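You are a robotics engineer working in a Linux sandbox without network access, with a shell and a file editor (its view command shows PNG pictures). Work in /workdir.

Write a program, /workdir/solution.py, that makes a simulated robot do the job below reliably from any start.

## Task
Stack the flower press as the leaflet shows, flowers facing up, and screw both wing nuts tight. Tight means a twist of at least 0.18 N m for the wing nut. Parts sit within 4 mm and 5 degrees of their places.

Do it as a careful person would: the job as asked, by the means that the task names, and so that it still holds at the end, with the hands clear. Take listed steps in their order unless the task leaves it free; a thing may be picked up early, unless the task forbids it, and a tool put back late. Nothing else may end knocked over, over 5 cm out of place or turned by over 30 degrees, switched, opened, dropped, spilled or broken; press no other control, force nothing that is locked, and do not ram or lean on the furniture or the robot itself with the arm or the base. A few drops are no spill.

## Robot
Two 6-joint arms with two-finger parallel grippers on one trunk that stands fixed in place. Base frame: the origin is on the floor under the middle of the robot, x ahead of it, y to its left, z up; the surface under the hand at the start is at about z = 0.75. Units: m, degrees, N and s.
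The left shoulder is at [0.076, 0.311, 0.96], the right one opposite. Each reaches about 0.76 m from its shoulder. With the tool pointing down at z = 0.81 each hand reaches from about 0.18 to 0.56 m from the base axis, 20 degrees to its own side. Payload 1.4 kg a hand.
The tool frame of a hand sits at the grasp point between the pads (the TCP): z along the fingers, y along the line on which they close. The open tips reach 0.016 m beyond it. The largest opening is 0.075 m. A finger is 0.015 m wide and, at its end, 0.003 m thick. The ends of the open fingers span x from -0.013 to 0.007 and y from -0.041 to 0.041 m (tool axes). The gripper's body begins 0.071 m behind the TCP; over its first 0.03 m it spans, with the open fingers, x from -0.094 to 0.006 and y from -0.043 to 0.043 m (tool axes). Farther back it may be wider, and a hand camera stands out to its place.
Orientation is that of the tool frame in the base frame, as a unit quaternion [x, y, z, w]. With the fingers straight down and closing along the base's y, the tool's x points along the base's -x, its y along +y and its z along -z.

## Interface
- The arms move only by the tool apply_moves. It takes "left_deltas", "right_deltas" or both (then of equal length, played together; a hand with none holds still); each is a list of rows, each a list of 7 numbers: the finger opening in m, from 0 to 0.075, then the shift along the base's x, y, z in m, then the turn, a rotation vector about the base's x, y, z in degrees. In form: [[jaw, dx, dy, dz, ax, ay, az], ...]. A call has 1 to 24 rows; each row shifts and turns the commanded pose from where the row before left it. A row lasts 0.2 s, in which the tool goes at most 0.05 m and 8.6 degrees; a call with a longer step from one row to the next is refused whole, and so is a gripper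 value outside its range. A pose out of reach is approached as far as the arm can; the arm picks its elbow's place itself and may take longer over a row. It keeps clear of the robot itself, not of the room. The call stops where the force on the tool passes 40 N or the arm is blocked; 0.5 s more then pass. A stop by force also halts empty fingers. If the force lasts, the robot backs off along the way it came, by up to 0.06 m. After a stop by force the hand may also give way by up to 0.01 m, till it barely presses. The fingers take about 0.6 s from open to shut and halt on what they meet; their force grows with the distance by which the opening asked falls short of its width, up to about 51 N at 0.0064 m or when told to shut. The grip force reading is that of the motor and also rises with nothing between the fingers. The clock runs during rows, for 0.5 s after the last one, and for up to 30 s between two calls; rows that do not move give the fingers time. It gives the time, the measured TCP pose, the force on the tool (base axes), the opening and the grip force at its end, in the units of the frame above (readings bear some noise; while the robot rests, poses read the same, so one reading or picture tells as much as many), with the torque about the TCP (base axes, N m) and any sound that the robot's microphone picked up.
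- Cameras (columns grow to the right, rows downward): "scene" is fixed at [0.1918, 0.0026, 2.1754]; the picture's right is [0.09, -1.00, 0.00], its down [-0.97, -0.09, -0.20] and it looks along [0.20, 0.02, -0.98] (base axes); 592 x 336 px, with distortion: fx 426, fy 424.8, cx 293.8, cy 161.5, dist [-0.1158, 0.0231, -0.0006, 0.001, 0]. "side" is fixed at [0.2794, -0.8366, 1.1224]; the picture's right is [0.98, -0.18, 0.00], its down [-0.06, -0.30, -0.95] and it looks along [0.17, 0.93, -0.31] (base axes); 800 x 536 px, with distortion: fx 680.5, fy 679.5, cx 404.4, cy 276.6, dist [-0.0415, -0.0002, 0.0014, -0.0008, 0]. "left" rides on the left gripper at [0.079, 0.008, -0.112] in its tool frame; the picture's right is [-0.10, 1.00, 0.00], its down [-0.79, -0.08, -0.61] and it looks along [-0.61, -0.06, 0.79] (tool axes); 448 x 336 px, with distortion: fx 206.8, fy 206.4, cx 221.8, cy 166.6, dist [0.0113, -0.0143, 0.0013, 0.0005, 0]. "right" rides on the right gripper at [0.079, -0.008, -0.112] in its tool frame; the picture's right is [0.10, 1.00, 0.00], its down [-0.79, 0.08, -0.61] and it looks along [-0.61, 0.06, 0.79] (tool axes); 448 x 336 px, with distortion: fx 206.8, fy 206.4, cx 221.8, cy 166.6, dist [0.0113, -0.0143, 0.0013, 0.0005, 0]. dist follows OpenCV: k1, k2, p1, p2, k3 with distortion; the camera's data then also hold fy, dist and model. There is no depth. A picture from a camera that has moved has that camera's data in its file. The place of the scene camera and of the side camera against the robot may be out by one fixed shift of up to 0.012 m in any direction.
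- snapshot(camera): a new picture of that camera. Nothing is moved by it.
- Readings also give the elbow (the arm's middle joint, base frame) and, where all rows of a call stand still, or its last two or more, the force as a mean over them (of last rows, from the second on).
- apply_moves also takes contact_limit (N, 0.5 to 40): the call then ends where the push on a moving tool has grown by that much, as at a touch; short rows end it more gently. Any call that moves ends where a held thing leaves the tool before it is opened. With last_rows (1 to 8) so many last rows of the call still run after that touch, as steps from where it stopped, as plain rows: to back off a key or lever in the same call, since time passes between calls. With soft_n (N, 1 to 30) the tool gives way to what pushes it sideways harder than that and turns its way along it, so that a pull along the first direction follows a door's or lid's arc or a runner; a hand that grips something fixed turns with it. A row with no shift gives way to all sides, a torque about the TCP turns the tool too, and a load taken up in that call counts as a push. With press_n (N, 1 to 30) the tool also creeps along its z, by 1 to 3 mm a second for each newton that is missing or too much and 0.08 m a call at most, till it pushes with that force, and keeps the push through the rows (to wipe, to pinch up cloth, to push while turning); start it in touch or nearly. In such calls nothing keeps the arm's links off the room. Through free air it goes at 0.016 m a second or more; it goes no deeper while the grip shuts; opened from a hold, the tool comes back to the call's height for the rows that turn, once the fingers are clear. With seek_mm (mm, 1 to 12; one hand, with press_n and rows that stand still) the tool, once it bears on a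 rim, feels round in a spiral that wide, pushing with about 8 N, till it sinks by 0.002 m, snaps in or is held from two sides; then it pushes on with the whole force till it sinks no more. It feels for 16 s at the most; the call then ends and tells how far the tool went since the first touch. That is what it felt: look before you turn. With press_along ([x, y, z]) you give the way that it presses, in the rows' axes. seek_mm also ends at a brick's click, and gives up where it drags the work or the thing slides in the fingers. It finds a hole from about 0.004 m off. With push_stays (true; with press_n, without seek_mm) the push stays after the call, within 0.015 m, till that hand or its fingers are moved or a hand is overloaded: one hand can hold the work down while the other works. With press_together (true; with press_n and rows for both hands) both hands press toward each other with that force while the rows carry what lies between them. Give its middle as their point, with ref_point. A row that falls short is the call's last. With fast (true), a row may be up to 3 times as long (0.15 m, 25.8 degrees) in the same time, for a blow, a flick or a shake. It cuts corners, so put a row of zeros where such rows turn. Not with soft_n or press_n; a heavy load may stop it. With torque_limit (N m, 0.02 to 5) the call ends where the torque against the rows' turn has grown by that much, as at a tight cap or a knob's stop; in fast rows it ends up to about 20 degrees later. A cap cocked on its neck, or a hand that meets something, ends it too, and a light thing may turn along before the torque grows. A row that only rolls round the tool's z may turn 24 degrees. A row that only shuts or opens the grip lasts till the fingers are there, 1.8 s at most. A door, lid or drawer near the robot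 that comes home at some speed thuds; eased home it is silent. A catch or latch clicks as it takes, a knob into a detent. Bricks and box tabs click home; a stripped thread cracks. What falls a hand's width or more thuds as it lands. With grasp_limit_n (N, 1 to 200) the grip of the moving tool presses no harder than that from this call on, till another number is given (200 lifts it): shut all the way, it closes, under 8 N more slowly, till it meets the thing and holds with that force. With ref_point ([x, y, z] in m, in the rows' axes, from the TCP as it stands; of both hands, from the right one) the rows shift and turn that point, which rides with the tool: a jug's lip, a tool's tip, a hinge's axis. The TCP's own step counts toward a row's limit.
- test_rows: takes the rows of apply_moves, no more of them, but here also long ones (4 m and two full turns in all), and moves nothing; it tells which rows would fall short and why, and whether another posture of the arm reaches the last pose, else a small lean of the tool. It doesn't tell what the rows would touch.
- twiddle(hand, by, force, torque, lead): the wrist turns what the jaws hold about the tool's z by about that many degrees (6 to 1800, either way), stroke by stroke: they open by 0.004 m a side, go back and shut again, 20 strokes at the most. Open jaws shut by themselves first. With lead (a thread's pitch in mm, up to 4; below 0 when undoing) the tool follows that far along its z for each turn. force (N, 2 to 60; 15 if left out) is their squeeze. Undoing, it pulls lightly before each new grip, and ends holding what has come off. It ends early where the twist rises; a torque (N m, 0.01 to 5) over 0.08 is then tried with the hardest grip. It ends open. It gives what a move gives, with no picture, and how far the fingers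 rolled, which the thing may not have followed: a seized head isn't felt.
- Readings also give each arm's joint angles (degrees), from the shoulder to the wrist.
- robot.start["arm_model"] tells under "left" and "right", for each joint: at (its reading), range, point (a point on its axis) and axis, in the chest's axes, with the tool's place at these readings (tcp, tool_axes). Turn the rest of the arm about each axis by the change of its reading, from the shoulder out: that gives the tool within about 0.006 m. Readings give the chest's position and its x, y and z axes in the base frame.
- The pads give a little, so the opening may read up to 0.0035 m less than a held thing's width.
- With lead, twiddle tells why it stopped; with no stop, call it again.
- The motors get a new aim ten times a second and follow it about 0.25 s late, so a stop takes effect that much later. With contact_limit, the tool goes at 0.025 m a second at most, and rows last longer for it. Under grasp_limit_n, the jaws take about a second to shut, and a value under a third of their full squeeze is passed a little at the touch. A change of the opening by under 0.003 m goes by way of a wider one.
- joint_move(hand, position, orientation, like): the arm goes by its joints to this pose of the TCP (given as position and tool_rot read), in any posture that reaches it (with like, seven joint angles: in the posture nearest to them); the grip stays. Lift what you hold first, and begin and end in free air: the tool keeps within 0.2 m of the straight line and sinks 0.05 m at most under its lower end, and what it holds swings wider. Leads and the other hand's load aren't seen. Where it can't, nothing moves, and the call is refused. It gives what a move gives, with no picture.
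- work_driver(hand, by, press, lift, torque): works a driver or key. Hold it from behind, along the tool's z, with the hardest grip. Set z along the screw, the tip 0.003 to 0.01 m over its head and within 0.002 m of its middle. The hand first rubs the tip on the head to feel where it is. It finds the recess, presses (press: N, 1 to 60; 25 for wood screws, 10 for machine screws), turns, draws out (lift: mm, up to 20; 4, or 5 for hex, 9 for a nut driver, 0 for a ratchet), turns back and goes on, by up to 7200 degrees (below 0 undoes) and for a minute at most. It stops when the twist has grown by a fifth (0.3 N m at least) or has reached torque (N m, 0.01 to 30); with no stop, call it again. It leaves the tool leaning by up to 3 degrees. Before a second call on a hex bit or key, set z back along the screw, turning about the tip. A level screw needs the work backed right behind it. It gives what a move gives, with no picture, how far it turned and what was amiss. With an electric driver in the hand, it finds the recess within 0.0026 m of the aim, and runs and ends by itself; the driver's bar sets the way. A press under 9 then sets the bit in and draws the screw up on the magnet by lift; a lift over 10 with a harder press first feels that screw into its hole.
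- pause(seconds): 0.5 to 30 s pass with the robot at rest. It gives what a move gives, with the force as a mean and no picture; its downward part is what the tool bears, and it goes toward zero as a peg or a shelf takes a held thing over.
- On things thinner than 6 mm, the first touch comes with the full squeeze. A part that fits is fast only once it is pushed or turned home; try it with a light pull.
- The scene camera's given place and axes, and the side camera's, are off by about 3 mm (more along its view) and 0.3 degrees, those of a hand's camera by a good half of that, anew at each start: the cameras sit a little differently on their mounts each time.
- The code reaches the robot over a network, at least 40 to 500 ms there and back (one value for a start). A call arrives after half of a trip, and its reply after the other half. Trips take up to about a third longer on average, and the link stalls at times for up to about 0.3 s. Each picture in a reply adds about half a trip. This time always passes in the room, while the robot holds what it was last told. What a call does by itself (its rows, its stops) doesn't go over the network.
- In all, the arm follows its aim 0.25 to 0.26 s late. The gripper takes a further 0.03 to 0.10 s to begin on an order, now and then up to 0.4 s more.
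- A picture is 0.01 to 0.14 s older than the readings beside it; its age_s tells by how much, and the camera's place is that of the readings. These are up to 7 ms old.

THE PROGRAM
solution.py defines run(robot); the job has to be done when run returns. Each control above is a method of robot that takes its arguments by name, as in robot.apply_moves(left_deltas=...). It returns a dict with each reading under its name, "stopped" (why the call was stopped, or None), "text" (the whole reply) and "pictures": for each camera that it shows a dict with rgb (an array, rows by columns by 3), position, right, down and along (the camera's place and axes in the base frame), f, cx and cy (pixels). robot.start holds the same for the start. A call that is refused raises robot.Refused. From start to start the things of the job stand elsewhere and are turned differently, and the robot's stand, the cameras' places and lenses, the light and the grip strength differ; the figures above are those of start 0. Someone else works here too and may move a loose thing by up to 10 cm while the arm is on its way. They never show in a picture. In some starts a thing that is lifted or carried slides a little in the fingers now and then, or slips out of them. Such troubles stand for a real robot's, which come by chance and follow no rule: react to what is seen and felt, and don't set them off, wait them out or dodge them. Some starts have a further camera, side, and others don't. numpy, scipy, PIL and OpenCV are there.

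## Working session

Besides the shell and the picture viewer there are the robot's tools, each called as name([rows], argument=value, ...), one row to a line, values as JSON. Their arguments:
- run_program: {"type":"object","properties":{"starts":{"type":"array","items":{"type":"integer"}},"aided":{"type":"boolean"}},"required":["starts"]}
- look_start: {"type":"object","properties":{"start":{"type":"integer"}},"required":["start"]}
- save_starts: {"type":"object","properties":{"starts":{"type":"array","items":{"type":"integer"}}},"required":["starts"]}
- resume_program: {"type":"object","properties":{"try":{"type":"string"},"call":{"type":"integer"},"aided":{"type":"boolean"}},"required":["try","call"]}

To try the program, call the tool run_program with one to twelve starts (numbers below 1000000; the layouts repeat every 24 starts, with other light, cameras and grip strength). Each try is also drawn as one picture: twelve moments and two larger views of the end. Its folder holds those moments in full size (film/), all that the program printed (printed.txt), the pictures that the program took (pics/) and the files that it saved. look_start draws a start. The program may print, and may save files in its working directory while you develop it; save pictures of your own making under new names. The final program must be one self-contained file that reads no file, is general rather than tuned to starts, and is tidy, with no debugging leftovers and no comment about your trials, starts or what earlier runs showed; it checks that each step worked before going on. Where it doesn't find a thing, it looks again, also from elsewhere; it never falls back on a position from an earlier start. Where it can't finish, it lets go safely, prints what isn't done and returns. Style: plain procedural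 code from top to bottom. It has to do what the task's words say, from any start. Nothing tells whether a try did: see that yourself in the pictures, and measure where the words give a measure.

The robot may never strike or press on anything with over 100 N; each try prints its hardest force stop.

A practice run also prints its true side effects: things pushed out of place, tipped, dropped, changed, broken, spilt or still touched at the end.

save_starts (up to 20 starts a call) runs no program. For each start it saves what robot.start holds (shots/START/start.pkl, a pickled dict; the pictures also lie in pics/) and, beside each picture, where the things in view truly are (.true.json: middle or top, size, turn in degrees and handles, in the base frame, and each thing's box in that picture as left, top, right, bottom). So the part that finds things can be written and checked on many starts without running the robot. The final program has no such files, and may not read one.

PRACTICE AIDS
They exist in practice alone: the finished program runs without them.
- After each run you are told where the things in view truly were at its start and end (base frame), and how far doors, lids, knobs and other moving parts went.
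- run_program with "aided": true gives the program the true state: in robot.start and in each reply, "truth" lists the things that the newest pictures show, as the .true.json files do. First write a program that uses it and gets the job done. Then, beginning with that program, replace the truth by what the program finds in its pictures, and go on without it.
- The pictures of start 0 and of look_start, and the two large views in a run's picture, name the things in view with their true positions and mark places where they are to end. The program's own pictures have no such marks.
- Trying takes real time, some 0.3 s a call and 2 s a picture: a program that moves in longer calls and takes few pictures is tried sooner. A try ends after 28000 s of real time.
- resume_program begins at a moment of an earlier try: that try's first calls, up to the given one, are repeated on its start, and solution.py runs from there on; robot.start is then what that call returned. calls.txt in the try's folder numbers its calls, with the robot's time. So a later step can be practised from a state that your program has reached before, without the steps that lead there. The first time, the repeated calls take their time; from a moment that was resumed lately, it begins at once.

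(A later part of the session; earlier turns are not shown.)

```bash
cd /workdir; cat src/27_small.py src/30_calib.py
```

```text
# ---------------------------------------------------------------- seeing washers and wing nuts

def circle(radius, z=0.0, count=24):
    angles = np.arange(count) * 2 * np.pi / count
    return np.c_[radius * np.cos(angles), radius * np.sin(angles), np.full(count, z)]


def solids(kind):
    """The convex bodies of a washer or a wing nut; z counts from the top of the ring."""
    radius, _, height = RINGS[kind]
    wing = np.array([(x, y, z) for x, z in WING for y in (-0.00125, 0.00125)])
    return [np.r_[circle(radius), circle(radius, -height)]] + ([wing, wing * [-1, 1, 1]] if kind == 'nut' else [])


def on_level(view, point, z):
    """Where the camera's ray through a point meets a height."""
    eye = view['at'][:3, 3]
    return eye + (point - eye) * (z - eye[2]) / (point[2] - eye[2])


def peaks_of(scores, least, apart):
    peaks = np.argwhere((scores > least) & (scores == cv2.dilate(scores, np.ones((apart, apart)))))
    return sorted(peaks, key=lambda peak: -scores[tuple(peak)])


def ring_scores(view, kind, frame, size, step):
    """How well the edges round each place on a frame's xy plane follow the two circles of a ring."""
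    margin = round(0.014 / step)
    image, valid = from_above(view, frame, np.array(size) + 2 * margin * step, step)
    shade, tint = shade_and_tint(image)
    colour = cv2.GaussianBlur(np.dstack([shade, 2 * tint]), (0, 0), 0.0004 / step)
    slope = (np.gradient(colour, axis=0) + 1j * np.gradient(colour, axis=1)) * 0.001 / step
    power = cv2.GaussianBlur((np.abs(slope) ** 2).sum(-1), (0, 0), 0.001 / step)
    field = (slope ** 2).sum(-1) * valid / (power + 0.04 ** 2)
    x, y = np.mgrid[-margin:margin + 1, -margin:margin + 1] * step
    outer, inner = (np.exp(-((np.hypot(x, y) - radius) / max(step, 0.0005)) ** 2) for radius in RINGS[kind][:2])
    kernel = np.exp(2j * np.arctan2(y, x)) * (0.65 * outer / outer.sum() + 0.35 * inner / inner.sum())
    scores = cv2.filter2D(field.real, -1, kernel.real) + cv2.filter2D(field.imag, -1, kernel.imag)
    return scores[margin:-margin, margin:-margin]


def ring_near(view, kind, frame, reach):
    """The likeliest ring near the origin of a frame, on its xy plane."""
    step = 0.00025
    scores = ring_scores(view, kind, frame, (2 * reach, 2 * reach), step)
    cell = np.array(np.unravel_index(scores.argmax(), scores.shape))
    return {'kind': kind, 'at': frame @ shift(*cell * step - reach), 'fit': scores.max()}


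def find_washers(view, frame, size):
    step = 0.001
    scores = ring_scores(view, 'washer', frame, size, step)
    return [ring_near(view, 'washer', frame @ shift(*peak * step - np.array(size) / 2), 0.002)
            for peak in peaks_of(scores, 0.3, 19)[:8]]


def brass(view):
    """The view as one channel that tells how yellow each pixel is."""
    red, green, blue = np.moveaxis(np.log(view['image'] + 8), -1, 0)
    return {**view, 'image': (red + green) / 2 - blue}


def nut_silhouette(eye, yaw, step, size):
    """What an eye sees of a wing nut at the origin, laid on the xy plane."""
    image = np.zeros((round(size / step) + 1,) * 2, np.uint8)
    for body in solids('nut'):
        body = apply(turn(yaw), body)
        flat = eye[:2] + (body[:, :2] - eye[:2]) * eye[2] / (eye[2] - body[:, 2:])
        cv2.fillConvexPoly(image, cv2.convexHull(((flat[:, ::-1] + size / 2) / step * 16).astype(np.int32)), 255, shift=4)
    return cv2.GaussianBlur(image.astype(np.float32), (0, 0), np.linalg.norm(eye) / 200 / step)


def nut_near(yellow, frame, reach, step=0.0005):
    """The likeliest wing nut near the origin of a frame, with the top of its boss on the xy plane."""
    size = 0.044
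    image, _ = from_above(yellow, frame, (size + 2 * reach,) * 2, step)
    eye = apply(inverse(frame), yellow['at'][:3, 3])
    scores = np.array([cv2.matchTemplate(image, nut_silhouette(eye, yaw, step, size), cv2.TM_CCOEFF_NORMED)
                       for yaw in range(0, 180, 6)])
    yaw, *cell = np.unravel_index(scores.argmax(), scores.shape)
    return {'kind': 'nut', 'at': frame @ shift(*np.array(cell) * step - reach) @ turn(6 * yaw), 'fit': scores.max()}


def find_nuts(view, frame, size):
    step, yellow = 0.002, brass(view)
    image, valid = from_above(yellow, frame, size, step)
    image = cv2.GaussianBlur(image, (0, 0), 2)
    xx, yy, xy = (cv2.Sobel(image, -1, *order) for order in ((2, 0), (0, 2), (1, 1)))
    blobs = (-(xx + yy) / 2 - np.hypot((xx - yy) / 2, xy)) * cv2.erode(valid.astype(np.uint8), np.ones((9, 9)))
    return [nut_near(yellow, frame @ shift(*peak * step - np.array(size) / 2), 0.008)
            for peak in peaks_of(blobs, 0.05, 15)[:12]]
# ---------------------------------------------------------------- calibration

def sighting(hand, point, heading, pitch, stand_off):
    """The tool pose from which the camera has a point in the free part of its picture."""
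    tool = hang(heading, pitch)
    tool[:3, 3] = point - apply(tool @ state['mount'][hand], np.array([0, -0.38, 0.92]) * stand_off)
    return tool


def viewpoint(hand, point, heading, pitch, stand_off):
    """A sighting with a heading that counts from the arm's direction, as nearly as the arm reaches it."""
    polar = to_polar(hand, sighting(hand, point, azimuth_of(hand, shift(*point)) + heading, pitch, stand_off))
    polar[2:4] = max(polar[2], TABLE + 0.08), np.clip(polar[3], -100, 100)
    pose = within_reach(hand, from_polar(hand, polar), 15)
    return shift(y=min(wall_gap(pose) - 0.02, 0)) @ pose


def adjust(sightings, parts, guess):
    """Fit the errors of both arms and the scene camera, and the parts' places, to all sightings."""
    count = len(ERROR_SPREAD)
    spreads = np.concatenate([ERROR_SPREAD, ERROR_SPREAD, spread(9, 0.35), [0.3]]
                             + [spread([20, 20, 0.2], [0.03, 0.03, 5])] * len(parts)
                             + [spread(0.6, 0.1)] * len(sightings))
    own = {'left': np.arange(count), 'right': np.arange(count) + count, 'scene': np.arange(7) + 2 * count}
    first_part = 2 * count + 7
    x = np.r_[guess, np.zeros(len(spreads) - len(guess))]

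    def camera_pose(view, values):
        hand, errors = view['camera'], values[:-6]
        if hand not in SIDE:
            return view['given'] @ twist(errors[:6]) @ twist(values[-6:])
        return camera_on(hand, true_pose(hand, view['reading'], errors), errors) @ twist(values[-6:])

    for rounds in range(3):
        normal, pull = np.diag(spreads ** -2.0), -x / spreads ** 2
        for number, (view, fits) in enumerate(sightings):
            columns = np.r_[own[view['camera']], first_part + 6 * (len(parts) + number) + np.arange(6)]
            camera = camera_pose(view, x[columns])
            if rounds == 0:
                view['slopes'] = np.array([untwist(inverse(camera) @ camera_pose(view, x[columns] + step)) / 1e-5
                                           for step in np.eye(len(columns)) * 1e-5]).T
            for index, fit in fits.items():
                part_columns = first_part + 6 * index + np.arange(6)
                relative = inverse(camera) @ parts[index]['at'] @ twist(x[part_columns])
                slopes, ones, misses = fit['equations'][:, :6], fit['equations'][:, 6], fit['equations'][:, 7]
                misses = misses - slopes @ untwist(inverse(fit['at']) @ view['at'] @ relative)
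                misses -= ones * (x[columns[-7]] - view['bloom'])
                rows = np.zeros((len(misses), len(x)))
                rows[:, columns] = -slopes @ adjoint(inverse(relative)) @ view['slopes']
                rows[:, part_columns], rows[:, columns[-7]] = slopes, ones
                fresh = rounds == 0 and number == len(sightings) - 1
                weight = 1 if fresh else 1 / (1 + misses @ misses / (ones @ ones))
                normal += weight * rows.T @ rows
                pull += weight * rows.T @ misses
        x += np.linalg.solve(normal, pull)
    for hand in SIDE:
        state['errors'][hand] = x[own[hand]]
        state['shift'][hand] = arm_shift(hand, x[own[hand]])
    state['scene_twist'] = x[own['scene'][:6]]
    return x, [{**part, 'at': part['at'] @ twist(x[first_part + 6 * i:][:6])} for i, part in enumerate(parts)]


def sight_parts(view, parts, covers):
    """Each part's own fit in a view whose place is unsure."""
    near = {i: part for i, part in enumerate(parts) if seen(view, project(view, face_points(part))).mean() > 0.2}
    best = {}
    for freedom in (spread(4, 1.2), spread(8, 3), spread(16, 2), spread(12, 4)):
        if len(best) >= 0.6 * len(near):
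            break
        correction = search(view, near.values(), view['tool'], freedom)
        bare = without(view, *(apply(correction, body) for body in covers))
        fits = {i: refine(bare, {**part, 'at': correction @ part['at']}, spread(3, 1.2)) for i, part in near.items()}
        best = max(best, {i: fit for i, fit in fits.items() if sound(fit)}, key=len)
    return best


def calibrate(scene, parts):
    """The joints read some degrees off: learn by how much, from pictures of the parts that lie flat."""
    flat = [part for part in parts if part['kind'] != 'board' and not part['covered']]
    covers = [corners(part, 0.008) for part in parts if part['kind'] == 'board']
    sightings = [(scene, dict(enumerate(flat)))]
    guess, placed = adjust(sightings, flat, [])
    base = next(part for part in flat if part['kind'] == 'base')['at'][:3, 3]
    for hand in SIDE:
        own = sorted((part['at'] for part in flat if part['kind'] != 'base' and part['at'][1, 3] * SIDE[hand] > 0),
                     key=lambda pose: radius_of(hand, pose))
        own = [pose[:3, 3] for pose in own] or [base]
        near, middle, far = own[0], np.mean(own, axis=0), own[-1]
        good = 0
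        for point, heading, pitch, stand_off in [
                (middle, 0, 10, 0.33), (near, 85, 0, 0.28), (near, 70, 25, 0.2), (far, 0, 30, 0.24), (near, 0, 0, 0.2),
                (near, -75, 20, 0.2), (middle, -85, 0, 0.28), (base, -45, 10, 0.27), (base, 0, 28, 0.22),
                (base, 45, 10, 0.25)]:
            travel(hand, viewpoint(hand, point, heading * SIDE[hand], pitch, stand_off), settle=3)
            view = take_view(hand)
            fits = sight_parts(view, placed, covers)
            if fits:
                sightings.append((view, fits))
                guess, placed = adjust(sightings, flat, guess)
                good += 1
        park(hand)
        if good < 6:
            raise Trouble(f'the {hand} camera sees too little of the parts')
```

```bash
cd /workdir; cat src/40_handle.py src/45_arrange.py
```

```text
# ---------------------------------------------------------------- handling flat parts

def survey():
    """With both arms out of the way, look over the whole table."""
    for hand in SIDE:
        park(hand)
    view = take_view('scene')
    return view, find_parts(view)


def sweep_views(stand_off):
    """Views from the hands' cameras that cover the table, each taken when it is asked for."""
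    for spots, hand in itertools.product((SWEEP[:4], SWEEP[4:]), SIDE):
        for azimuth, radius, pitch in spots:
            park(PARTNER[hand])
            point = shoulder(hand) * [1, 1, 0] + turn(azimuth * SIDE[hand])[:3, 0] * radius + [0, 0, TABLE]
            travel(hand, viewpoint(hand, point, 0, pitch, stand_off), height=0.88, jaw=OPEN)
            yield take_view(hand)


def view_of(pose, stand_off):
    """A view of a place from the nearer hand, from another side at each retry."""
    hand = min(SIDE, key=lambda hand: radius_of(hand, pose))
    park(PARTNER[hand])
    pitch = 10 + 100 * max(radius_of(hand, pose) - 0.5, 0)
    heading = (0, 30, -30)[state['retry'] % 3]
    travel(hand, viewpoint(hand, pose[:3, 3], heading, pitch, stand_off), height=0.88, jaw=OPEN)
    return take_view(hand)


def off_the_press(parts):
    return [part for part in parts if part['kind'] != 'base' and overlap(part, base_part()) < 0.5]


def loose_parts(kind):
    """The flat parts beside the press. If the scene camera shows none of a kind, the hands go and look for one."""
    parts = off_the_press(survey()[1])
    if any(part['kind'] == kind for part in parts):
        return parts
    for view in sweep_views(0.33):
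        for hint in off_the_press(find_parts(view)):
            if not any(overlap(hint, part) > 0.5 for part in parts):
                parts += [part for part in find_parts(view_of(hint['at'], 0.26)) if overlap(part, hint) > 0.5]
            if any(part['kind'] == kind for part in parts):
                return parts
    raise Trouble(f'no {kind} is to be seen')


def stack_height():
    return sum(SIZE[kind][2] for kind in state['stack'])


def base_part():
    return {'kind': 'base', 'at': state['base']}


def clear_of_press(poses, balls=HAND_BALLS):
    """Whether balls on the hand stay off the stack, the bolts and their nuts, for an array of tool poses."""
    local = (inverse(state['base']) @ poses)[..., None, :3, :]
    x, y, z = np.moveaxis((local[..., :3] @ balls[:, :3, None])[..., 0] + local[..., 3], -1, 0)
    boxes = [(np.abs(x) - 0.11, np.abs(y) - 0.04, z + 0.006), (np.abs(x) - 0.11, np.abs(y) - 0.03, z - stack_height() + 0.006)]
    for side in (1, -1):
        size = 0.017 if side in state['nuts'] else 0.006
        boxes.append((np.abs(x - side * BOLT_X) - size, np.abs(y) - size, z - BOLT_HEIGHT - size))
    return (np.linalg.norm(np.maximum(boxes, 0), axis=1) > balls[:, 3]).all((0, -1))


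def grip_on(end, pitch, roll):
    """A tool pose in a flat part's frame: the fingers beside it, near the end that is under the camera."""
    depth = 0.0072 + 0.00012 * abs(roll) - 0.004 * abs(np.sin(np.radians(pitch)))
    return turn(end) @ shift(GRIP_X, 0, -depth) @ hang(0, pitch, roll) @ shift(z=-TIP)


def grip_choices(rolls=(0, 4, -4, 8, -8), pitches=(0, 10, -10, 20, 30)):
    """The grips on a flat part, and what speaks against each."""
    choices = list(itertools.product((0, 180), pitches, rolls))
    return (np.array([grip_on(*choice) for choice in choices]),
            np.array([0.12 * abs(pitch) + 0.8 * abs(roll) for _, pitch, roll in choices]))


def comfort(hand, poses, rise):
    """How well a hand reaches poses and the way above them: 0 at best, very low where it does not."""
    margin = np.minimum(ease(hand, poses), ease(hand, shift(z=rise) @ poses))
    return np.where(margin > 0, np.minimum(margin, 14) - 14, -1000)


def look_at(hand, part, freedom):
    """Fit a part in a new picture of a hand's camera; None if it is not there."""
    view = take_view(hand)
    fit = refine(view, part, freedom)
    for widen in (1, 2):
        if not sound(fit):
            correction = search(view, [part], part['at'], freedom * widen)
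            fit = refine(view, {**part, 'at': correction @ part['at']}, freedom)
    return fit if sound(fit, 0.65) else None


def press_at(view, base):
    """The base and its stack as one part, with those of their edges that stand out in a view."""
    if not state['stack']:
        return {'kind': 'base', 'at': base}
    layers, rows = [('base', np.eye(4)), (state['stack'][-1], state['top'])], []
    for (kind, place), (other, other_place) in itertools.permutations(layers):
        points, normals, sides = outline(kind, holes=False)
        points = apply(place, points)
        beside = without(view, corners({'kind': other, 'at': base @ other_place}), margin=1)
        keep = seen(beside, project(view, apply(base, points + 0.002 * normals)))
        rows.append((points[keep], normals[keep], sides[keep]))
    return {'kind': 'base', 'at': base, 'outline': tuple(np.concatenate(column) for column in zip(*rows))}


def end_support(view, base):
    """How many of the parallel edges at the press's ends show where a pose of the base puts them."""
    layers = [('base', base), ('base', base @ shift(z=-SIZE['base'][2]))]
    layers += [(kind, base @ state['top']) for kind in state['stack'][-1:]]
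    support = 0
    for kind, pose in layers:
        points, normals, sides = outline(kind, holes=False)
        misses, _, visible = measure_edges(view, pose, (points[sides < 2], normals[sides < 2], sides[sides < 2]), 0, 2)
        support += (np.abs(misses) < 1.3).sum() / max(visible.sum(), 10)
    return support


def see_base(view, guess, *hidden):
    """The base's pose in a hand's view, apart from what hides it."""
    view = without(view, *hidden, margin=2)
    for widen in (0, 1, 2):
        if widen:
            guess = search(view, [press_at(view, guess)], guess,
                           spread([6 * widen, 6 * widen, 2], [0.3, 0.3, 3 * widen])) @ guess
        fits = [refine(view, press_at(view, guess @ shift(x)), spread([4, 4, 2.5], [0.5, 0.5, 1.5]))
                for x in (0, 0.005, -0.005)]
        fit = max(fits, key=lambda fit: 2 * fit['fit'] + end_support(view, fit['at']) - 30 * distance(fit['at'], guess))
        if fit['fit'] > 0.75 - 0.07 * widen and not np.any(np.fmax(fit['sides'][0:4:2], fit['sides'][1:4:2]) < 0.5):
            return fit['at']
    raise Trouble('the base is not where it was seen')


def inspect(hand, part, grip):
    """From above the place of a grip, find just where a part lies."""
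    for rise, back in ((0.07, 0.0), (0.12, 0.03)):
        hover = shift(z=rise) @ part['at'] @ grip @ shift(x=back)
        travel(hand, within_reach(hand, hover), jaw=OPEN)
        fit = look_at(hand, part, spread([5, 5, 6], [6, 4, 2]))
        if fit:
            return fit
    raise Trouble(f"the {part['kind']} is not where it was seen")


def close_on(hand, goal, opening):
    """Come down round a thing with open fingers and shut them. Gives the width of what they hold."""
    goal = shift(z=max(TABLE - 0.001 - apply(goal, (0.004, 0, TIP))[2], 0)) @ goal
    move(hand, raised(hand, goal, 0.024), jaw=opening, speed=0.12, settle=1)
    trim(hand, raised(hand, goal, 0.019), 0.002)
    steer(hand, shift(z=0.001) @ goal)
    trim(hand, goal, 0.002)
    return set_jaw(hand, 0.0)


def grasp(hand, kind, goal, opening):
    if not WIDTHS[kind][0] < close_on(hand, goal, opening) < WIDTHS[kind][1]:
        raise Trouble(f'the fingers missed the {kind}')


def touch_down(hand, touch):
    """Feel down to a pose at which the tool must touch something, and learn from that how far it is below its camera."""
    move(hand, raised(hand, touch, 0.024), speed=0.12, settle=1)
    trim(hand, raised(hand, touch, 0.02), 0.002)
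    for step in (0.014, *[0.006] * 6):
        before = tool_at(hand)[2, 3]
        move(hand, shift(z=-step) @ aim_of(hand), speed=0.06, settle=1)
        if before - tool_at(hand)[2, 3] < 0.0025:
            break
    excess = tool_at(hand)[2, 3] - touch[2, 3]
    if abs(excess) > 0.01:
        raise Trouble('the fingers do not touch at the height they should')
    errors = state['errors'][hand].copy()
    errors[12] -= excess
    errors[13:16] += excess * camera_on(hand, touch)[2, :3]
    state['errors'][hand], state['shift'][hand] = errors, arm_shift(hand, errors)


def rise(hand, by, jaw=None):
    move(hand, raised(hand, aim_of(hand), by), speed=0.1, jaw=jaw, settle=1)


def held_fit(view):
    """Find where the flat part sits in the fingers; if it has slid, its near hole tells how far."""
    held = state['held']
    if width_of(view['camera']) < 0.045:
        raise Trouble(f"the {held['kind']} slipped out of the fingers")
    pose, freedom = view['tool'] @ held['at'], spread([1.5, 0.6, 1], [1, 1.5, 0.6])
    fit = refine(view, {'kind': held['kind'], 'at': pose}, freedom, (3, 2, 2), GRIP_X)
    if not (fit['sides'][4] > 0.6 and fit['fit'] > 0.7):
        for slide, droop in itertools.product(np.linspace(-0.015, 0.015, 11), np.radians([0, 5, 10, 16])):
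            start = pose @ shift(GRIP_X) @ spin(1, droop) @ shift(slide - GRIP_X)
            other = refine(view, {**fit, 'at': start}, freedom, (3, 2), GRIP_X)
            if other['sides'][4] > 0.7 and other['fit'] > fit['fit'] + 0.1 - 0.3 * (fit['sides'][4] < 0.15):
                fit = other
    if fit['fit'] < 0.45:
        raise Trouble(f"the {held['kind']} is not seen in the fingers")
    held['at'] = inverse(view['tool']) @ fit['at']
    return fit


def pick_up(hand, part, grip):
    """Take a flat part. In the hand, its x points away from the camera."""
    end = turn(0 if grip[0, 0] < 0 else 180)
    grasp(hand, 'plate', part['at'] @ grip, 0.07)
    state['held'] = {'kind': part['kind'], 'hand': hand, 'from': part['at'] @ end,
                     'at': inverse(tool_at(hand)) @ part['at'] @ end}
    state['held']['at'][1, 3] = (inverse(grip) @ end)[1, 3]
    rise(hand, 0.05)
    held_fit(take_view(hand))


def let_go(hand, opening=0.07):
    set_jaw(hand, opening)
    state['held'] = None
    rise(hand, 0.06)


def put_down(hand, place):
    """Lay the held part at a place."""
    goal = place @ inverse(state['held']['at'])
    travel(hand, raised(hand, goal, 0.03), speed=0.15)
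    if state['held']['kind'] in RINGS:
        touch_down(hand, goal)
        move(hand, tool_at(hand), speed=0.05)
    else:
        trim(hand, raised(hand, goal, 0.02), 0.003)
        steer(hand, goal, speed=0.05)
    let_go(hand, min(width_of(hand) + 0.015, OPEN))


def drag(hand, part, way):
    """Pull a flat part along with the tips of the shut fingers, leaning as far as the reach needs."""
    start = shift(*part['at'][:3, 3])
    leans = itertools.product((25, 35, 42, 48, 54), (80, -80))
    poses = [start @ hang(azimuth_of(hand, start) + side, 0, -np.sign(side) * lean) @ shift(z=-TIP) for lean, side in leans]
    poses = np.array([[pose, shift(*way) @ pose] for pose in poses])
    scores = (comfort(hand, poses, 0.02) - 1000 * ~clear_of_press(poses)).min(1) - 0.1 * np.arange(len(poses))
    if scores.max() < -100:
        raise Trouble(f"the {part['kind']} is out of reach")
    touch = poses[scores.argmax(), 0]
    travel(hand, raised(hand, touch, 0.03), jaw=0.0)
    trim(hand, raised(hand, touch, 0.012), 0.003)
    pressed = shift(z=-0.013) @ nudge(aim_of(hand), touch, tool_at(hand))
    move(hand, pressed, speed=0.05, settle=1)
    pressed[2, 3] = min(pressed[2, 3], touch[2, 3] - 0.010)
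    follow(hand, [shift(*way * t) @ pressed for t in np.linspace(0, 1, int(np.linalg.norm(way) / 0.006) + 2)])
    for _ in range(2):
        left = (touch[:2, 3] + way - tool_at(hand)[:2, 3]) @ way / (way @ way)
        move(hand, shift(*way * max(left, 0)) @ aim_of(hand), speed=0.04, settle=1)
    move(hand, shift(z=0.05) @ tool_at(hand), speed=0.1)
# ---------------------------------------------------------------- making room to work

def bolt_tip(base, side):
    return base @ shift(side * BOLT_X, 0, BOLT_HEIGHT)


def facing_away(hand, bases):
    """Poses of the base, turned so that the bolt at -x is on this hand's side."""
    return np.where(bases[..., 1:2, :1] * SIDE[hand] < 0, bases, bases @ turn(180))


def locate_base(hand):
    """Look at the base from above with a hand's camera."""
    travel(hand, viewpoint(hand, state['base'][:3, 3], (0, 40, -40)[state['retry'] % 3], 15, 0.23), height=0.88)
    state['base'] = level(see_base(take_view(hand), state['base']), BASE_TOP)


def work_costs(bases):
    """What speaks against each place for the base: both hands lay plates on it, and either turns each nut."""
    grips, strains = grip_choices(rolls=(0,), pitches=(0, 10, 20, 30))
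    near = grips[:, 0, 3] < 0
    cost = sum((2 * strains[near] - comfort(hand, facing_away(hand, bases)[:, None] @ grips[near], 0.06)).min(1)
               for hand in SIDE) + 200 * np.maximum(np.abs(bases[:, 0, 0]) - 0.45, 0)
    for side in (1, -1):
        tips = bolt_tip(bases, side)[:, :2, 3]
        radius = np.min([np.linalg.norm(tips - (state['shift'][hand][:2, 3] + shoulder(hand)[:2]), axis=1)
                         for hand in SIDE], axis=0)
        cost += 250 * np.maximum(radius - 0.45, 0) + 1000 * np.maximum(radius - 0.52, 0) + 500 * np.maximum(0.3 - radius, 0)
    return cost


def plan_carry(goal):
    """The best way to carry the base by a bolt: its score, the hand, the grip and the pose to reach."""
    height = stack_height() + 0.004
    options = []
    for hand, side in itertools.product(SIDE, (1, -1)):
        heading = azimuth_of(hand, bolt_tip(state['base'], side)) - yaw_of(state['base'])
        leans = list(itertools.product(range(-75, 76, 15), (0, 15, 28, 38, 45)))
        grips = np.array([shift(side * BOLT_X, 0, height + 0.0004 * max(pitch - 30, 0)) @ hang(heading + sway, pitch)
                          @ shift(z=-TIP) for sway, pitch in leans])
        first = comfort(hand, state['base'] @ grips, 0.03) - [0.1 * pitch + 0.01 * abs(sway) for sway, pitch in leans]
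        for end in (goal, goal @ turn(180)):
            scores = first + comfort(hand, end @ grips, 0.05) - 0.06 * abs(wrap(yaw_of(end) - yaw_of(state['base'])))
            options.append((scores.max(), hand, grips[scores.argmax()], end))
    return max(options, key=lambda option: option[0])


def choose_work_place(bare):
    """The place for the base that suits the work best, and what speaks against it."""
    places, gaps = free_places('base', bare, 0.011)
    middle = (places[:, 0, 3] < 0.6) & (np.abs(places[:, 1, 3]) < 0.25)
    places, gaps = places[middle], gaps[middle]
    turned = np.abs(wrap(np.degrees(np.arctan2(places[:, 1, 0], places[:, 0, 0])) - yaw_of(state['base']), 180))
    costs = (work_costs(places) + 300 * np.maximum(0.03 - gaps, 0) + 0.03 * turned
             + 15 * np.linalg.norm(places[:, :2, 3] - state['base'][:2, 3], axis=1))
    for index in np.argsort(costs)[:200:5]:
        if plan_carry(places[index])[0] > -100:
            return places[index], costs[index]
    raise Trouble('there is no place for the base that both hands reach')


def carry_base(goal):
    """Lift the base by one of its bolts, over whatever stands in the way, and set it down at a goal."""
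    _, hand, grip, end = plan_carry(goal)
    travel(hand, raised(hand, state['base'] @ grip, 0.075), height=0.88, jaw=OPEN)
    state['base'] = level(see_base(take_view(hand), state['base']), BASE_TOP)
    grasp(hand, 'bolt', state['base'] @ grip, 0.04)
    grip = inverse(state['base']) @ tool_at(hand)
    state['held'] = {'kind': 'base', 'hand': hand}
    rise(hand, 0.06)
    move(hand, raised(hand, end @ grip, 0.06), speed=0.08, settle=2)
    for height in (0.025, 0.018, 0.0):
        steer(hand, shift(z=height) @ end @ grip, speed=0.04)
    trim(hand, end @ grip, 0.003)
    state['base'] = level(tool_at(hand) @ inverse(grip), BASE_TOP)
    move(hand, shift(z=-0.002) @ tool_at(hand), speed=0.05)
    let_go(hand, 0.04)
    locate_base(hand)


def pull_closer(hand, part, others):
    """Drag a part across its length toward the arm, as far as it is needed and the way is free."""
    across = part['at'][:2, 1] * np.sign(part['at'][:2, 1] @ (shoulder(hand)[:2] - part['at'][:2, 3]))
    way = 0.0
    while way < 0.3:
        moved = {**part, 'at': shift(*across * (way + 0.005)) @ part['at']}
        if radius_of(hand, moved['at']) < 0.44 or any(overlap(moved, other, 0.022) > 0 for other in others):
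            break
        way += 0.005
    if way > 0.01:
        drag(hand, part, across * way)
    return way > 0.01


def clear_board(board, bare):
    """Take the board off the blotters and lay it on the bare table."""
    hand = 'right' if board['at'][1, 3] < 0.1 else 'left'
    travel(hand, viewpoint(hand, board['at'][:3, 3], 0, 20, 0.22), jaw=OPEN)
    board = look_at(hand, board, spread([6, 6, 8], [8, 5, 2])) or board
    places, gaps = free_places('board', bare, 0.016)
    costs = 300 * np.maximum(0.035 - gaps, 0) + 20 * np.abs(places[:, 1, 3] + 0.45)
    order = np.argsort(costs)[:1500]
    places, costs = np.r_[places[order], places[order] @ turn(180)], np.tile(costs[order], 2)
    grips, strains = grip_choices(rolls=(0, 5, -5, 10, -10))
    first = comfort(hand, board['at'] @ grips, 0.02) - strains + 100 * ((board['at'] @ grips)[:, 2, 3] - TABLE)
    first -= 1000 * ~clear_of_press(board['at'] @ grips)
    if first.max() < -100:
        drag(hand, board, 0.06 * (shoulder(hand)[:2] - board['at'][:2, 3]) / radius_of(hand, board['at']))
        return
    scores = first + comfort(hand, places[:, None] @ grips, 0.03) - costs[:, None]
    place, grip = np.unravel_index(scores.argmax(), scores.shape)
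    if scores.max() < -100:
        raise Trouble('there is no free place for the board')
    pick_up(hand, inspect(hand, board, grips[grip]), grips[grip])
    put_down(hand, places[place] @ turn(0 if grips[grip][0, 0] < 0 else 180))
```

```bash
cd /workdir; cat src/50_stack.py src/60_fasten.py
```

```text
# ---------------------------------------------------------------- putting a hole over a bolt

def next_aim(misses, clearance):
    """The likeliest place for a hole to drop on its bolt, given the measured places where it did not."""
    grid = np.stack(np.meshgrid(*[np.linspace(-0.004, 0.004, 33)] * 2), -1)
    odds = 1 / (1 + (grid ** 2).sum(-1) / 0.0012 ** 2) ** 2
    for miss in misses:
        odds *= 1 - 0.7 * np.exp(-(((grid - miss) ** 2).sum(-1) / clearance ** 2) ** 2)
    return grid.reshape(-1, 2)[ndimage.gaussian_filter(odds, 3).argmax()]


def peck(hand, low, stroke):
    """Go up, round and straight down to a pose. On the same way, friction leaves about the same error."""
    high = shift(z=stroke) @ low
    aside = shift(*turn(azimuth_of(hand, low))[:2, :2] @ (-0.005, 0.005))
    move(hand, shift(z=high[2, 3] - aim_of(hand)[2, 3]) @ aim_of(hand), aside @ high, high, low, speed=0.06, settle=1)


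def find_bolt(hand, gap_now, clearance, depth, sink):
    """Peck at a bolt until the held thing's hole sinks over it, by up to depth.

    gap_now() measures the way from the bolt's tip to the hole. The first peck ends in the air.
    """
    centred = shift(*-gap_now()) @ aim_of(hand)
    peck(hand, shift(z=0.006) @ centred, 0.016)
    centred = shift(*-gap_now()) @ aim_of(hand)
    misses = []
    for attempt in range(20):
        aim = next_aim(misses, clearance)
        peck(hand, shift(*aim, -depth) @ centred, depth + 0.012)
        gap = gap_now()
        if gap[2] < -sink and np.linalg.norm(gap[:2]) < 0.004:
            return
        misses.append(gap[:2])
        centred = shift(*(aim - gap[:2]) * max(0.3, 1 / (attempt + 1.4))) @ centred
    raise Trouble(f"the {state['held']['kind']} does not go on the bolt")


# ---------------------------------------------------------------- stacking

def watch_far_bolt(hand):
    """Bring a hand's camera to look in along the base at the far bolt; gives the base as it sees it."""
    tip = bolt_tip(state['base'], 1)
    leans = list(itertools.product(range(-70, 71, 10), (-45, -35)))
    poses = np.array([sighting(hand, tip[:3, 3], yaw_of(tip) + aside, pitch, 0.21) for aside, pitch in leans])
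    scores = comfort(hand, poses, 0.02) - [0.2 * (abs(aside) + pitch) for aside, pitch in leans]
    travel(hand, within_reach(hand, poses[scores.argmax()]), height=0.9, jaw=OPEN)
    return see_base(take_view(hand), state['base'])


def held_over_base(hand):
    """The held part's pose on the base, as its own hand's camera sees the near ends of both."""
    view = take_view(hand)
    part = held_fit(view)
    state['base'] = see_base(view, level(state['base'], BASE_TOP), corners(part, 0.001))
    return inverse(state['base']) @ part['at']


def seen_from_far_end(hand, kind, pose):
    """Make a part's pose on the base exact at the far end, with the watching hand's camera."""
    view = take_view(hand)
    part = {'kind': kind, 'at': state['watched'] @ pose}
    state['watched'] = see_base(view, state['watched'], *([corners(part, 0.003)] if state['held'] else []))
    part['at'] = state['watched'] @ pose
    freedom = spread([0.4, 0.5, 1.5], [1.5, 2, 1])
    starts = [part['at'] @ shift(-BOLT_X) @ spin(1, -tilt) @ turn(yaw) @ shift(BOLT_X)
              for tilt in np.radians([0, 3, -3, 7, 11]) for yaw in (0, 1.5, -1.5)]
    fits = [refine(view, {**part, 'at': start}, freedom, (4, 2.5, 2), -BOLT_X) for start in starts]
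    fit = max(fits, key=lambda fit: np.nansum(fit['sides'] * [1, 0, 0.5, 0.5, 1]))
    if not np.any(fit['sides'][[0, 4]] > 0.55):
        raise Trouble(f'the far end of the {kind} is not seen')
    return inverse(state['watched']) @ fit['at']


def hole_gaps(kind, pose):
    """The ways from the near and the far bolt's tip to the holes in a part's underside."""
    return np.array([apply(pose, (x, 0, -SIZE[kind][2])) - (x, 0, BOLT_HEIGHT) for x in (-BOLT_X, BOLT_X)])


def hole_pose(kind, height, tilt=3.5):
    """A part's pose on the base with its near hole at a height over the bolt's tip and its far end raised."""
    return shift(-BOLT_X, 0, BOLT_HEIGHT + height) @ spin(1, -np.radians(tilt)) @ shift(BOLT_X, 0, SIZE[kind][2])


def lay_on_bolts(hand):
    """Thread the held part on the near bolt, then on the far one, and let it down."""
    kind, watcher = state['held']['kind'], PARTNER[hand]

    def measure():
        return seen_from_far_end(watcher, kind, held_over_base(hand))

    def corrected(pose, wanted):
        goal = state['base'] @ wanted @ inverse(state['base'] @ pose) @ tool_at(hand)
        return nudge(aim_of(hand), goal, tool_at(hand))

    state['watched'] = watch_far_bolt(watcher)
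    beside = shift(y=-0.085 * SIDE[hand]) @ hole_pose(kind, 0.03)
    travel(hand, state['base'] @ beside @ inverse(state['held']['at']), 0.85, speed=0.15)
    held_fit(take_view(hand))
    move(hand, corrected(held_over_base(hand), hole_pose(kind, 0.022)), speed=0.1, settle=1)
    move(hand, corrected(measure(), hole_pose(kind, 0.014)), speed=0.08, settle=1)
    find_bolt(hand, lambda: state['base'][:3, :3] @ hole_gaps(kind, held_over_base(hand))[0], 0.001, 0.007, 0.0025)

    pose = measure()
    for attempt in range(10):
        if hole_gaps(kind, pose)[1, 2] < -0.0045:
            break
        if attempt:
            move(hand, shift(z=0.016) @ aim_of(hand), speed=0.05, settle=1)
            pose = measure()
        if hole_gaps(kind, pose)[0, 2] > -0.001:
            raise Trouble(f'the {kind} came off the near bolt')
        move(hand, corrected(pose, hole_pose(kind, hole_gaps(kind, pose)[0, 2])), speed=0.04)
        for _ in range(3):
            move(hand, shift(z=-0.02 - hole_gaps(kind, pose)[0, 2]) @ aim_of(hand), speed=0.04, settle=1)
            pose = measure()
            if np.any(hole_gaps(kind, pose)[:, 2] < (-0.0175, -0.0045)):
                break
    else:
        raise Trouble(f'the {kind} does not go on the far bolt')

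    lowest = stack_height() - BOLT_HEIGHT + max(0.0095 - SIZE[kind][2], 0.001)
    move(hand, corrected(pose, hole_pose(kind, min(lowest, hole_gaps(kind, pose)[0, 2]), tilt=1)), speed=0.04, settle=1)
    let_go(hand)
    state['stack'].append(kind)
    state['top'], state['placer'] = shift(z=stack_height()), (hand, aim_of(hand))


def pat_down():
    """Pat both ends of the stack with the shut fingers."""
    for hand in SIDE:
        park(PARTNER[hand])
        spot = facing_away(hand, state['base']) @ shift(-0.06, 0, stack_height())
        poses = np.array([spot @ hang(heading, 15) @ shift(z=-TIP) for heading in range(-90, 91, 15)])
        pose = poses[comfort(hand, poses, 0.05).argmax()]
        travel(hand, raised(hand, pose, 0.05), jaw=0.0)
        move(hand, shift(z=-0.008) @ pose, raised(hand, pose, 0.06), speed=0.05)


def check_top():
    """Make sure from both ends that the top part lies flat and square on the stack, and note just where."""
    (hand, above), kind, seat = state['placer'], state['stack'][-1], shift(z=stack_height())
    if state['retry']:
        pat_down()
        state['watched'] = watch_far_bolt(PARTNER[hand])
        travel(hand, raised(hand, above, 0.015 * state['retry']), jaw=OPEN)
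    view = take_view(hand)
    base = see_base(view, level(state['base'], BASE_TOP))
    state['base'] = level(base, BASE_TOP)
    near = refine(view, {'kind': kind, 'at': base @ seat}, spread([1.5, 1, 0.5], [0.2, 0.2, 0.4]), (3, 2, 2))
    far = hole_gaps(kind, seen_from_far_end(PARTNER[hand], kind, seat))[1] - hole_gaps(kind, seat)[1]
    if not np.any(near['sides'][[1, 4]] > 0.4) or np.abs(far[:2]).max() > 0.004 or far[2] > 0.012:
        raise Trouble(f'the {kind} does not lie flat on the stack')
    offsets = np.clip([(hole_gaps(kind, inverse(base) @ near['at']) - hole_gaps(kind, seat))[0], far], -0.001, 0.001)
    state['top'] = seat @ shift(*offsets.mean(0)[:2]) @ spin(2, (offsets[1, 1] - offsets[0, 1]) / (2 * BOLT_X))


def plan_transfer(hand, part):
    """The best grip for taking a part to the bolts: its score, the grip, and the base turned to match."""
    grips, strains = grip_choices()
    ends = np.array([turn(0 if grip[0, 0] < 0 else 180) for grip in grips])
    first = comfort(hand, part['at'] @ grips, 0.015) - strains - 1000 * ~clear_of_press(part['at'] @ grips)
    base = facing_away(hand, state['base'])
    scores = first + 1.5 * comfort(hand, base @ shift(z=stack_height() + 0.01) @ ends @ grips, 0.05)
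    return scores.max(), grips[scores.argmax()], base


def stack_part(kind):
    """Find the nearest part of a kind, pull it into reach if need be, and put it on the bolts."""
    if state['retry'] and not state['stack']:
        place_base()
    for _ in range(4):
        parts = loose_parts(kind)
        choices = [(hand, part) for hand in SIDE for part in parts if part['kind'] == kind]
        hand, part = min(choices, key=lambda choice: radius_of(choice[0], choice[1]['at']))
        score, grip, base = plan_transfer(hand, part)
        if score > -9 or radius_of(hand, part['at']) < 0.47 or not pull_closer(
                hand, part, [base_part(), *(other for other in parts if other is not part)]):
            break
    if score < -100:
        raise Trouble(f'the {kind} is out of reach')
    state['base'] = base
    pick_up(hand, inspect(hand, part, grip), grip)
    lay_on_bolts(hand)


# ---------------------------------------------------------------- handling washers and wing nuts

def ground_under(view, point):
    """The heights on which a small thing may lie that is seen on the ray through a point."""
    for part in ({'kind': 'board', 'at': state['base'] @ shift(z=stack_height())}, base_part()):
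        top = part['at'][2, 3]
        if depth_inside(part, on_level(view, point, top + 0.004)) > -0.002:
            return [top]
    return [TABLE, REST_PLATE, REST_TOP]


def nut_at(view, point, reach):
    """The wing nut that stands near the ray through a point, or None."""
    ground = ground_under(view, point)[0]
    frame = shift(*on_level(view, point, ground + RINGS['nut'][2]))
    nut = nut_near(brass(view), frame, reach) if ground == TABLE else nut_over_press(view, frame, reach)
    return nut if nut['fit'] > 0.76 else None


def washer_at(view, point, reach):
    """The washer near the ray through a point, or None. Its size tells whether it lies on its rest or lower."""
    rings = [ring_near(view, 'washer', shift(*on_level(view, point, ground + RINGS['washer'][2])), reach)
             for ground in ground_under(view, point)]
    washer = max(rings, key=lambda ring: ring['fit'])
    return washer if washer['fit'] > 0.8 else None


def rest_direction(view, washer):
    """The yaw from a washer along its rest, which is reddish."""
    red, _, blue = np.moveaxis(np.log(view['image'] + 8), -1, 0)
    inside = [(x, y, 0) for x in np.linspace(-0.015, 0.067, 12) for y in (-0.014, 0.014)]
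    outside = [(x, y, 0) for x in np.linspace(-0.015, 0.067, 12) for y in (-0.024, 0.024)]
    frames = [level(washer['at'], TABLE + 0.005) @ turn(yaw) for yaw in range(0, 360, 4)]
    inner, outer = (sample(red - blue, project(view, np.array([apply(frame, points) for frame in frames])))
                    for points in (inside, outside))
    return 4 * (np.minimum(inner, 0.6).mean(1) - 0.5 * np.minimum(outer, 0.6).mean(1)).argmax()


def small_at(view, part, reach):
    """A washer or wing nut as a view shows it near its place; None if it is not there."""
    found = (nut_at if part['kind'] == 'nut' else washer_at)(view, part['at'][:3, 3], reach)
    if found and part['kind'] == 'washer':
        found['at'] = found['at'] @ turn(rest_direction(view, found) + 90)
    return found


def look_closely(part):
    return small_at(view_of(part['at'], 0.19), part, 0.015)


def is_new(part):
    known = [other['at'] for other in state['loose'][part['kind']]] + [bolt_tip(state['base'], side) for side in (1, -1)]
    return min(distance(part['at'], pose) for pose in known) > 0.016


def spot_small(view, kind):
    """Where a view seems to show washers or wing nuts, on the table or on the press."""
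    finder, height = find_nuts if kind == 'nut' else find_washers, RINGS[kind][2]
    parts = finder(view, shift(0.52, 0, height + (TABLE if kind == 'nut' else REST_TOP)), (0.66, 1.2))
    if state['stack']:
        parts += finder(view, state['base'] @ shift(z=stack_height() + height), (0.24, 0.09))
    return [part for part in parts if part['fit'] > 0.8]


def sweep(kind, count):
    """Go over the table with the hands' cameras until so many loose washers or wing nuts are known."""
    for view in sweep_views(0.27):
        for part in spot_small(view, kind):
            part = is_new(part) and look_closely(part)
            if part and is_new(part):
                state['loose'][kind].append(part)
        if len(state['loose'][kind]) >= count:
            return


def look_for(kind, hand):
    """The loose washer or wing nut nearest to an arm, freshly seen."""
    known = state['loose'][kind]
    for _ in range(4):
        if not known:
            sweep(kind, 1)
        if not known:
            break
        known.sort(key=lambda part: -radius_of(hand, part['at']))
        part = look_closely(known.pop())
        if part:
            known.append(part)
            return part
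    raise Trouble(f'no loose {kind} is to be seen')


def pinch(kind, heading, pitch):
    """The tool pose, in the frame of a washer or wing nut, that has its ring between the fingertips."""
    below = 0.0045 - 0.003 * np.sin(np.radians(pitch)) if kind == 'nut' else 0.0
    return shift(z=-below) @ hang(heading, pitch) @ shift(x=0.001, z=0.004 - TIP)


def pinch_scores(hand, part, pitch, sways):
    """The grips of one pitch on a small part, and how good each is."""
    grips = np.array([pinch(part['kind'], end + sway, pitch) for end in (0, 180) for sway in sways])
    poses = part['at'] @ grips
    clear = clear_of_press(poses) & clear_of_press(poses, FINGER_BALLS)
    return grips, comfort(hand, poses, 0.02) - 0.25 * np.abs(np.tile(sways, 2)) - 1000 * ~clear


def nut_over_press(view, frame, reach):
    """The likeliest wing nut near a frame, told from the wood round it by being yellower."""
    yellow = brass(view)['image']
    pixels = project(view, frame[:3, 3] + np.r_[circle(0.016), circle(0.021)])
    wood = float(np.percentile([0.3, *sample(yellow, pixels)[seen(view, pixels)]], 70))
    return nut_near({**view, 'image': np.clip(yellow - wood - 0.05, 0, 0.3)}, frame, reach, 0.00025)


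def held_ring(view):
    """Where the held washer or wing nut is in a view of its hand; it may have slid."""
    held = state['held']
    if width_of(view['camera']) < 0.004:
        raise Trouble(f"the {held['kind']} slipped out of the fingers")
    whole, frame = {**view, 'clear': np.ones_like(view['clear'])}, view['tool'] @ held['at']
    found = nut_over_press(view, frame, 0.005) if held['kind'] == 'nut' else ring_near(whole, 'washer', frame, 0.005)
    if found['fit'] < 0.45:
        raise Trouble(f"the {held['kind']} is not seen in the fingers")
    frame[:3, 3] = found['at'][:3, 3]
    held['at'] = inverse(view['tool']) @ frame
    return frame


def pick_small(hand, part, grip):
    """Take a washer or wing nut: feel for what it lies on, look once more and shut the fingers on its ring."""
    kind = part['kind']
    ground = part['at'][2, 3] - RINGS[kind][2]
    floor = REST_PLATE if abs(ground - REST_TOP) < 0.0005 else ground
    clearance = apply(part['at'] @ grip, (0.004, 0, TIP))[2] - floor

    def grip_pose(lift):
        return raised(hand, part['at'] @ grip, lift)

    def look_again():
        seen_now = small_at(take_view(hand), part, 0.012)
        if not seen_now or kind == 'nut' and abs(wrap(yaw_of(seen_now['at']) - yaw_of(part['at']), 180)) > 20:
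            raise Trouble(f'the {kind} is not where it was seen')
        part['at'][:2, 3] = seen_now['at'][:2, 3]

    travel(hand, grip_pose(0.045), jaw=0.03)
    look_again()
    touch_down(hand, grip_pose(-clearance))
    move(hand, grip_pose(0.035), speed=0.1, settle=2)
    look_again()
    grasp(hand, kind, grip_pose(max(-clearance, 0)), 0.03)
    state['loose'][kind][:] = [other for other in state['loose'][kind] if other is not part]
    state['held'] = {'kind': kind, 'hand': hand, 'from': part['at'], 'grip': tool_at(hand),
                     'at': inverse(tool_at(hand)) @ part['at'] @ shift(z=0.001 * (kind == 'washer'))}
    state['held']['at'][1, 3] = 0
    rise(hand, 0.05)


def see_tip(view, side):
    """The tip of a bolt, told by the edges of the press round it."""
    tip = bolt_tip(see_base(view, level(state['base'], BASE_TOP)), side)
    tip[:3, 3] = on_level(view, tip[:3, 3], BASE_TOP + BOLT_HEIGHT)
    state['base'] = level(tip @ shift(-side * BOLT_X), BASE_TOP)
    return tip[:3, 3]


def onto_bolt(hand, side, heading):
    """Bring the held washer or wing nut down over a bolt, with the hand at this heading."""
    held = state['held']
    thickness = RINGS[held['kind']][2]

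    def gap_now():
        view = take_view(hand)
        return apply(held_ring(view), (0, 0, -thickness)) - see_tip(view, side)

    def on_tip():
        tool = turn(heading - yaw_of(held['grip'])) @ held['grip']
        tool[:3, 3] += bolt_tip(state['base'], side)[:3, 3] - apply(tool @ held['at'], (0, 0, -thickness))
        return tool

    travel(hand, shift(z=0.03) @ on_tip(), speed=0.15)
    gap_now()
    touch_down(hand, on_tip() @ shift(y=0.004))
    move(hand, shift(z=0.02) @ on_tip(), speed=0.1, settle=1)
    find_bolt(hand, gap_now, 0.0008, *((0.013, 0.0042) if held['kind'] == 'washer' else (0.011, 0.0013)))


def washer_is_on(view, side):
    seat = shift(*see_tip(view, side)[:2], BASE_TOP + stack_height() + RINGS['washer'][2])
    return ring_near(view, 'washer', seat, 0.002)['fit'] > 0.65


def put_on_washer(side):
    if state['retry'] and washer_is_on(view_of(bolt_tip(state['base'], side), 0.16), side):
        return
    tip, options = bolt_tip(state['base'], side), []
    washer = look_for('washer', 'left' if tip[1, 3] > 0 else 'right')
    for hand, pitch in itertools.product(SIDE, (0, 8, 16, 24, 32)):
        grips, scores = pinch_scores(hand, washer, pitch, (0, 12, -12, 24, -24))
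        headings = azimuth_of(hand, tip) + np.arange(-90, 91, 10)
        places = np.array([shift(*tip[:3, 3]) @ pinch('washer', heading, pitch) for heading in headings])
        there = comfort(hand, places, 0.03) - 0.03 * np.abs(wrap(headings - yaw_of(tip) - 90 - 90 * side))
        options.append((scores.max() + there.max() - 0.5 * pitch, hand, grips[scores.argmax()], headings[there.argmax()]))
    score, hand, grip, heading = max(options, key=lambda option: option[0])
    if score < -100:
        raise Trouble('the washer is out of reach')
    park(PARTNER[hand])
    pick_small(hand, washer, grip)
    onto_bolt(hand, side, heading)
    let_go(hand, 0.034)
    if not washer_is_on(take_view(hand), side):
        raise Trouble('the washer does not lie round the bolt')
```

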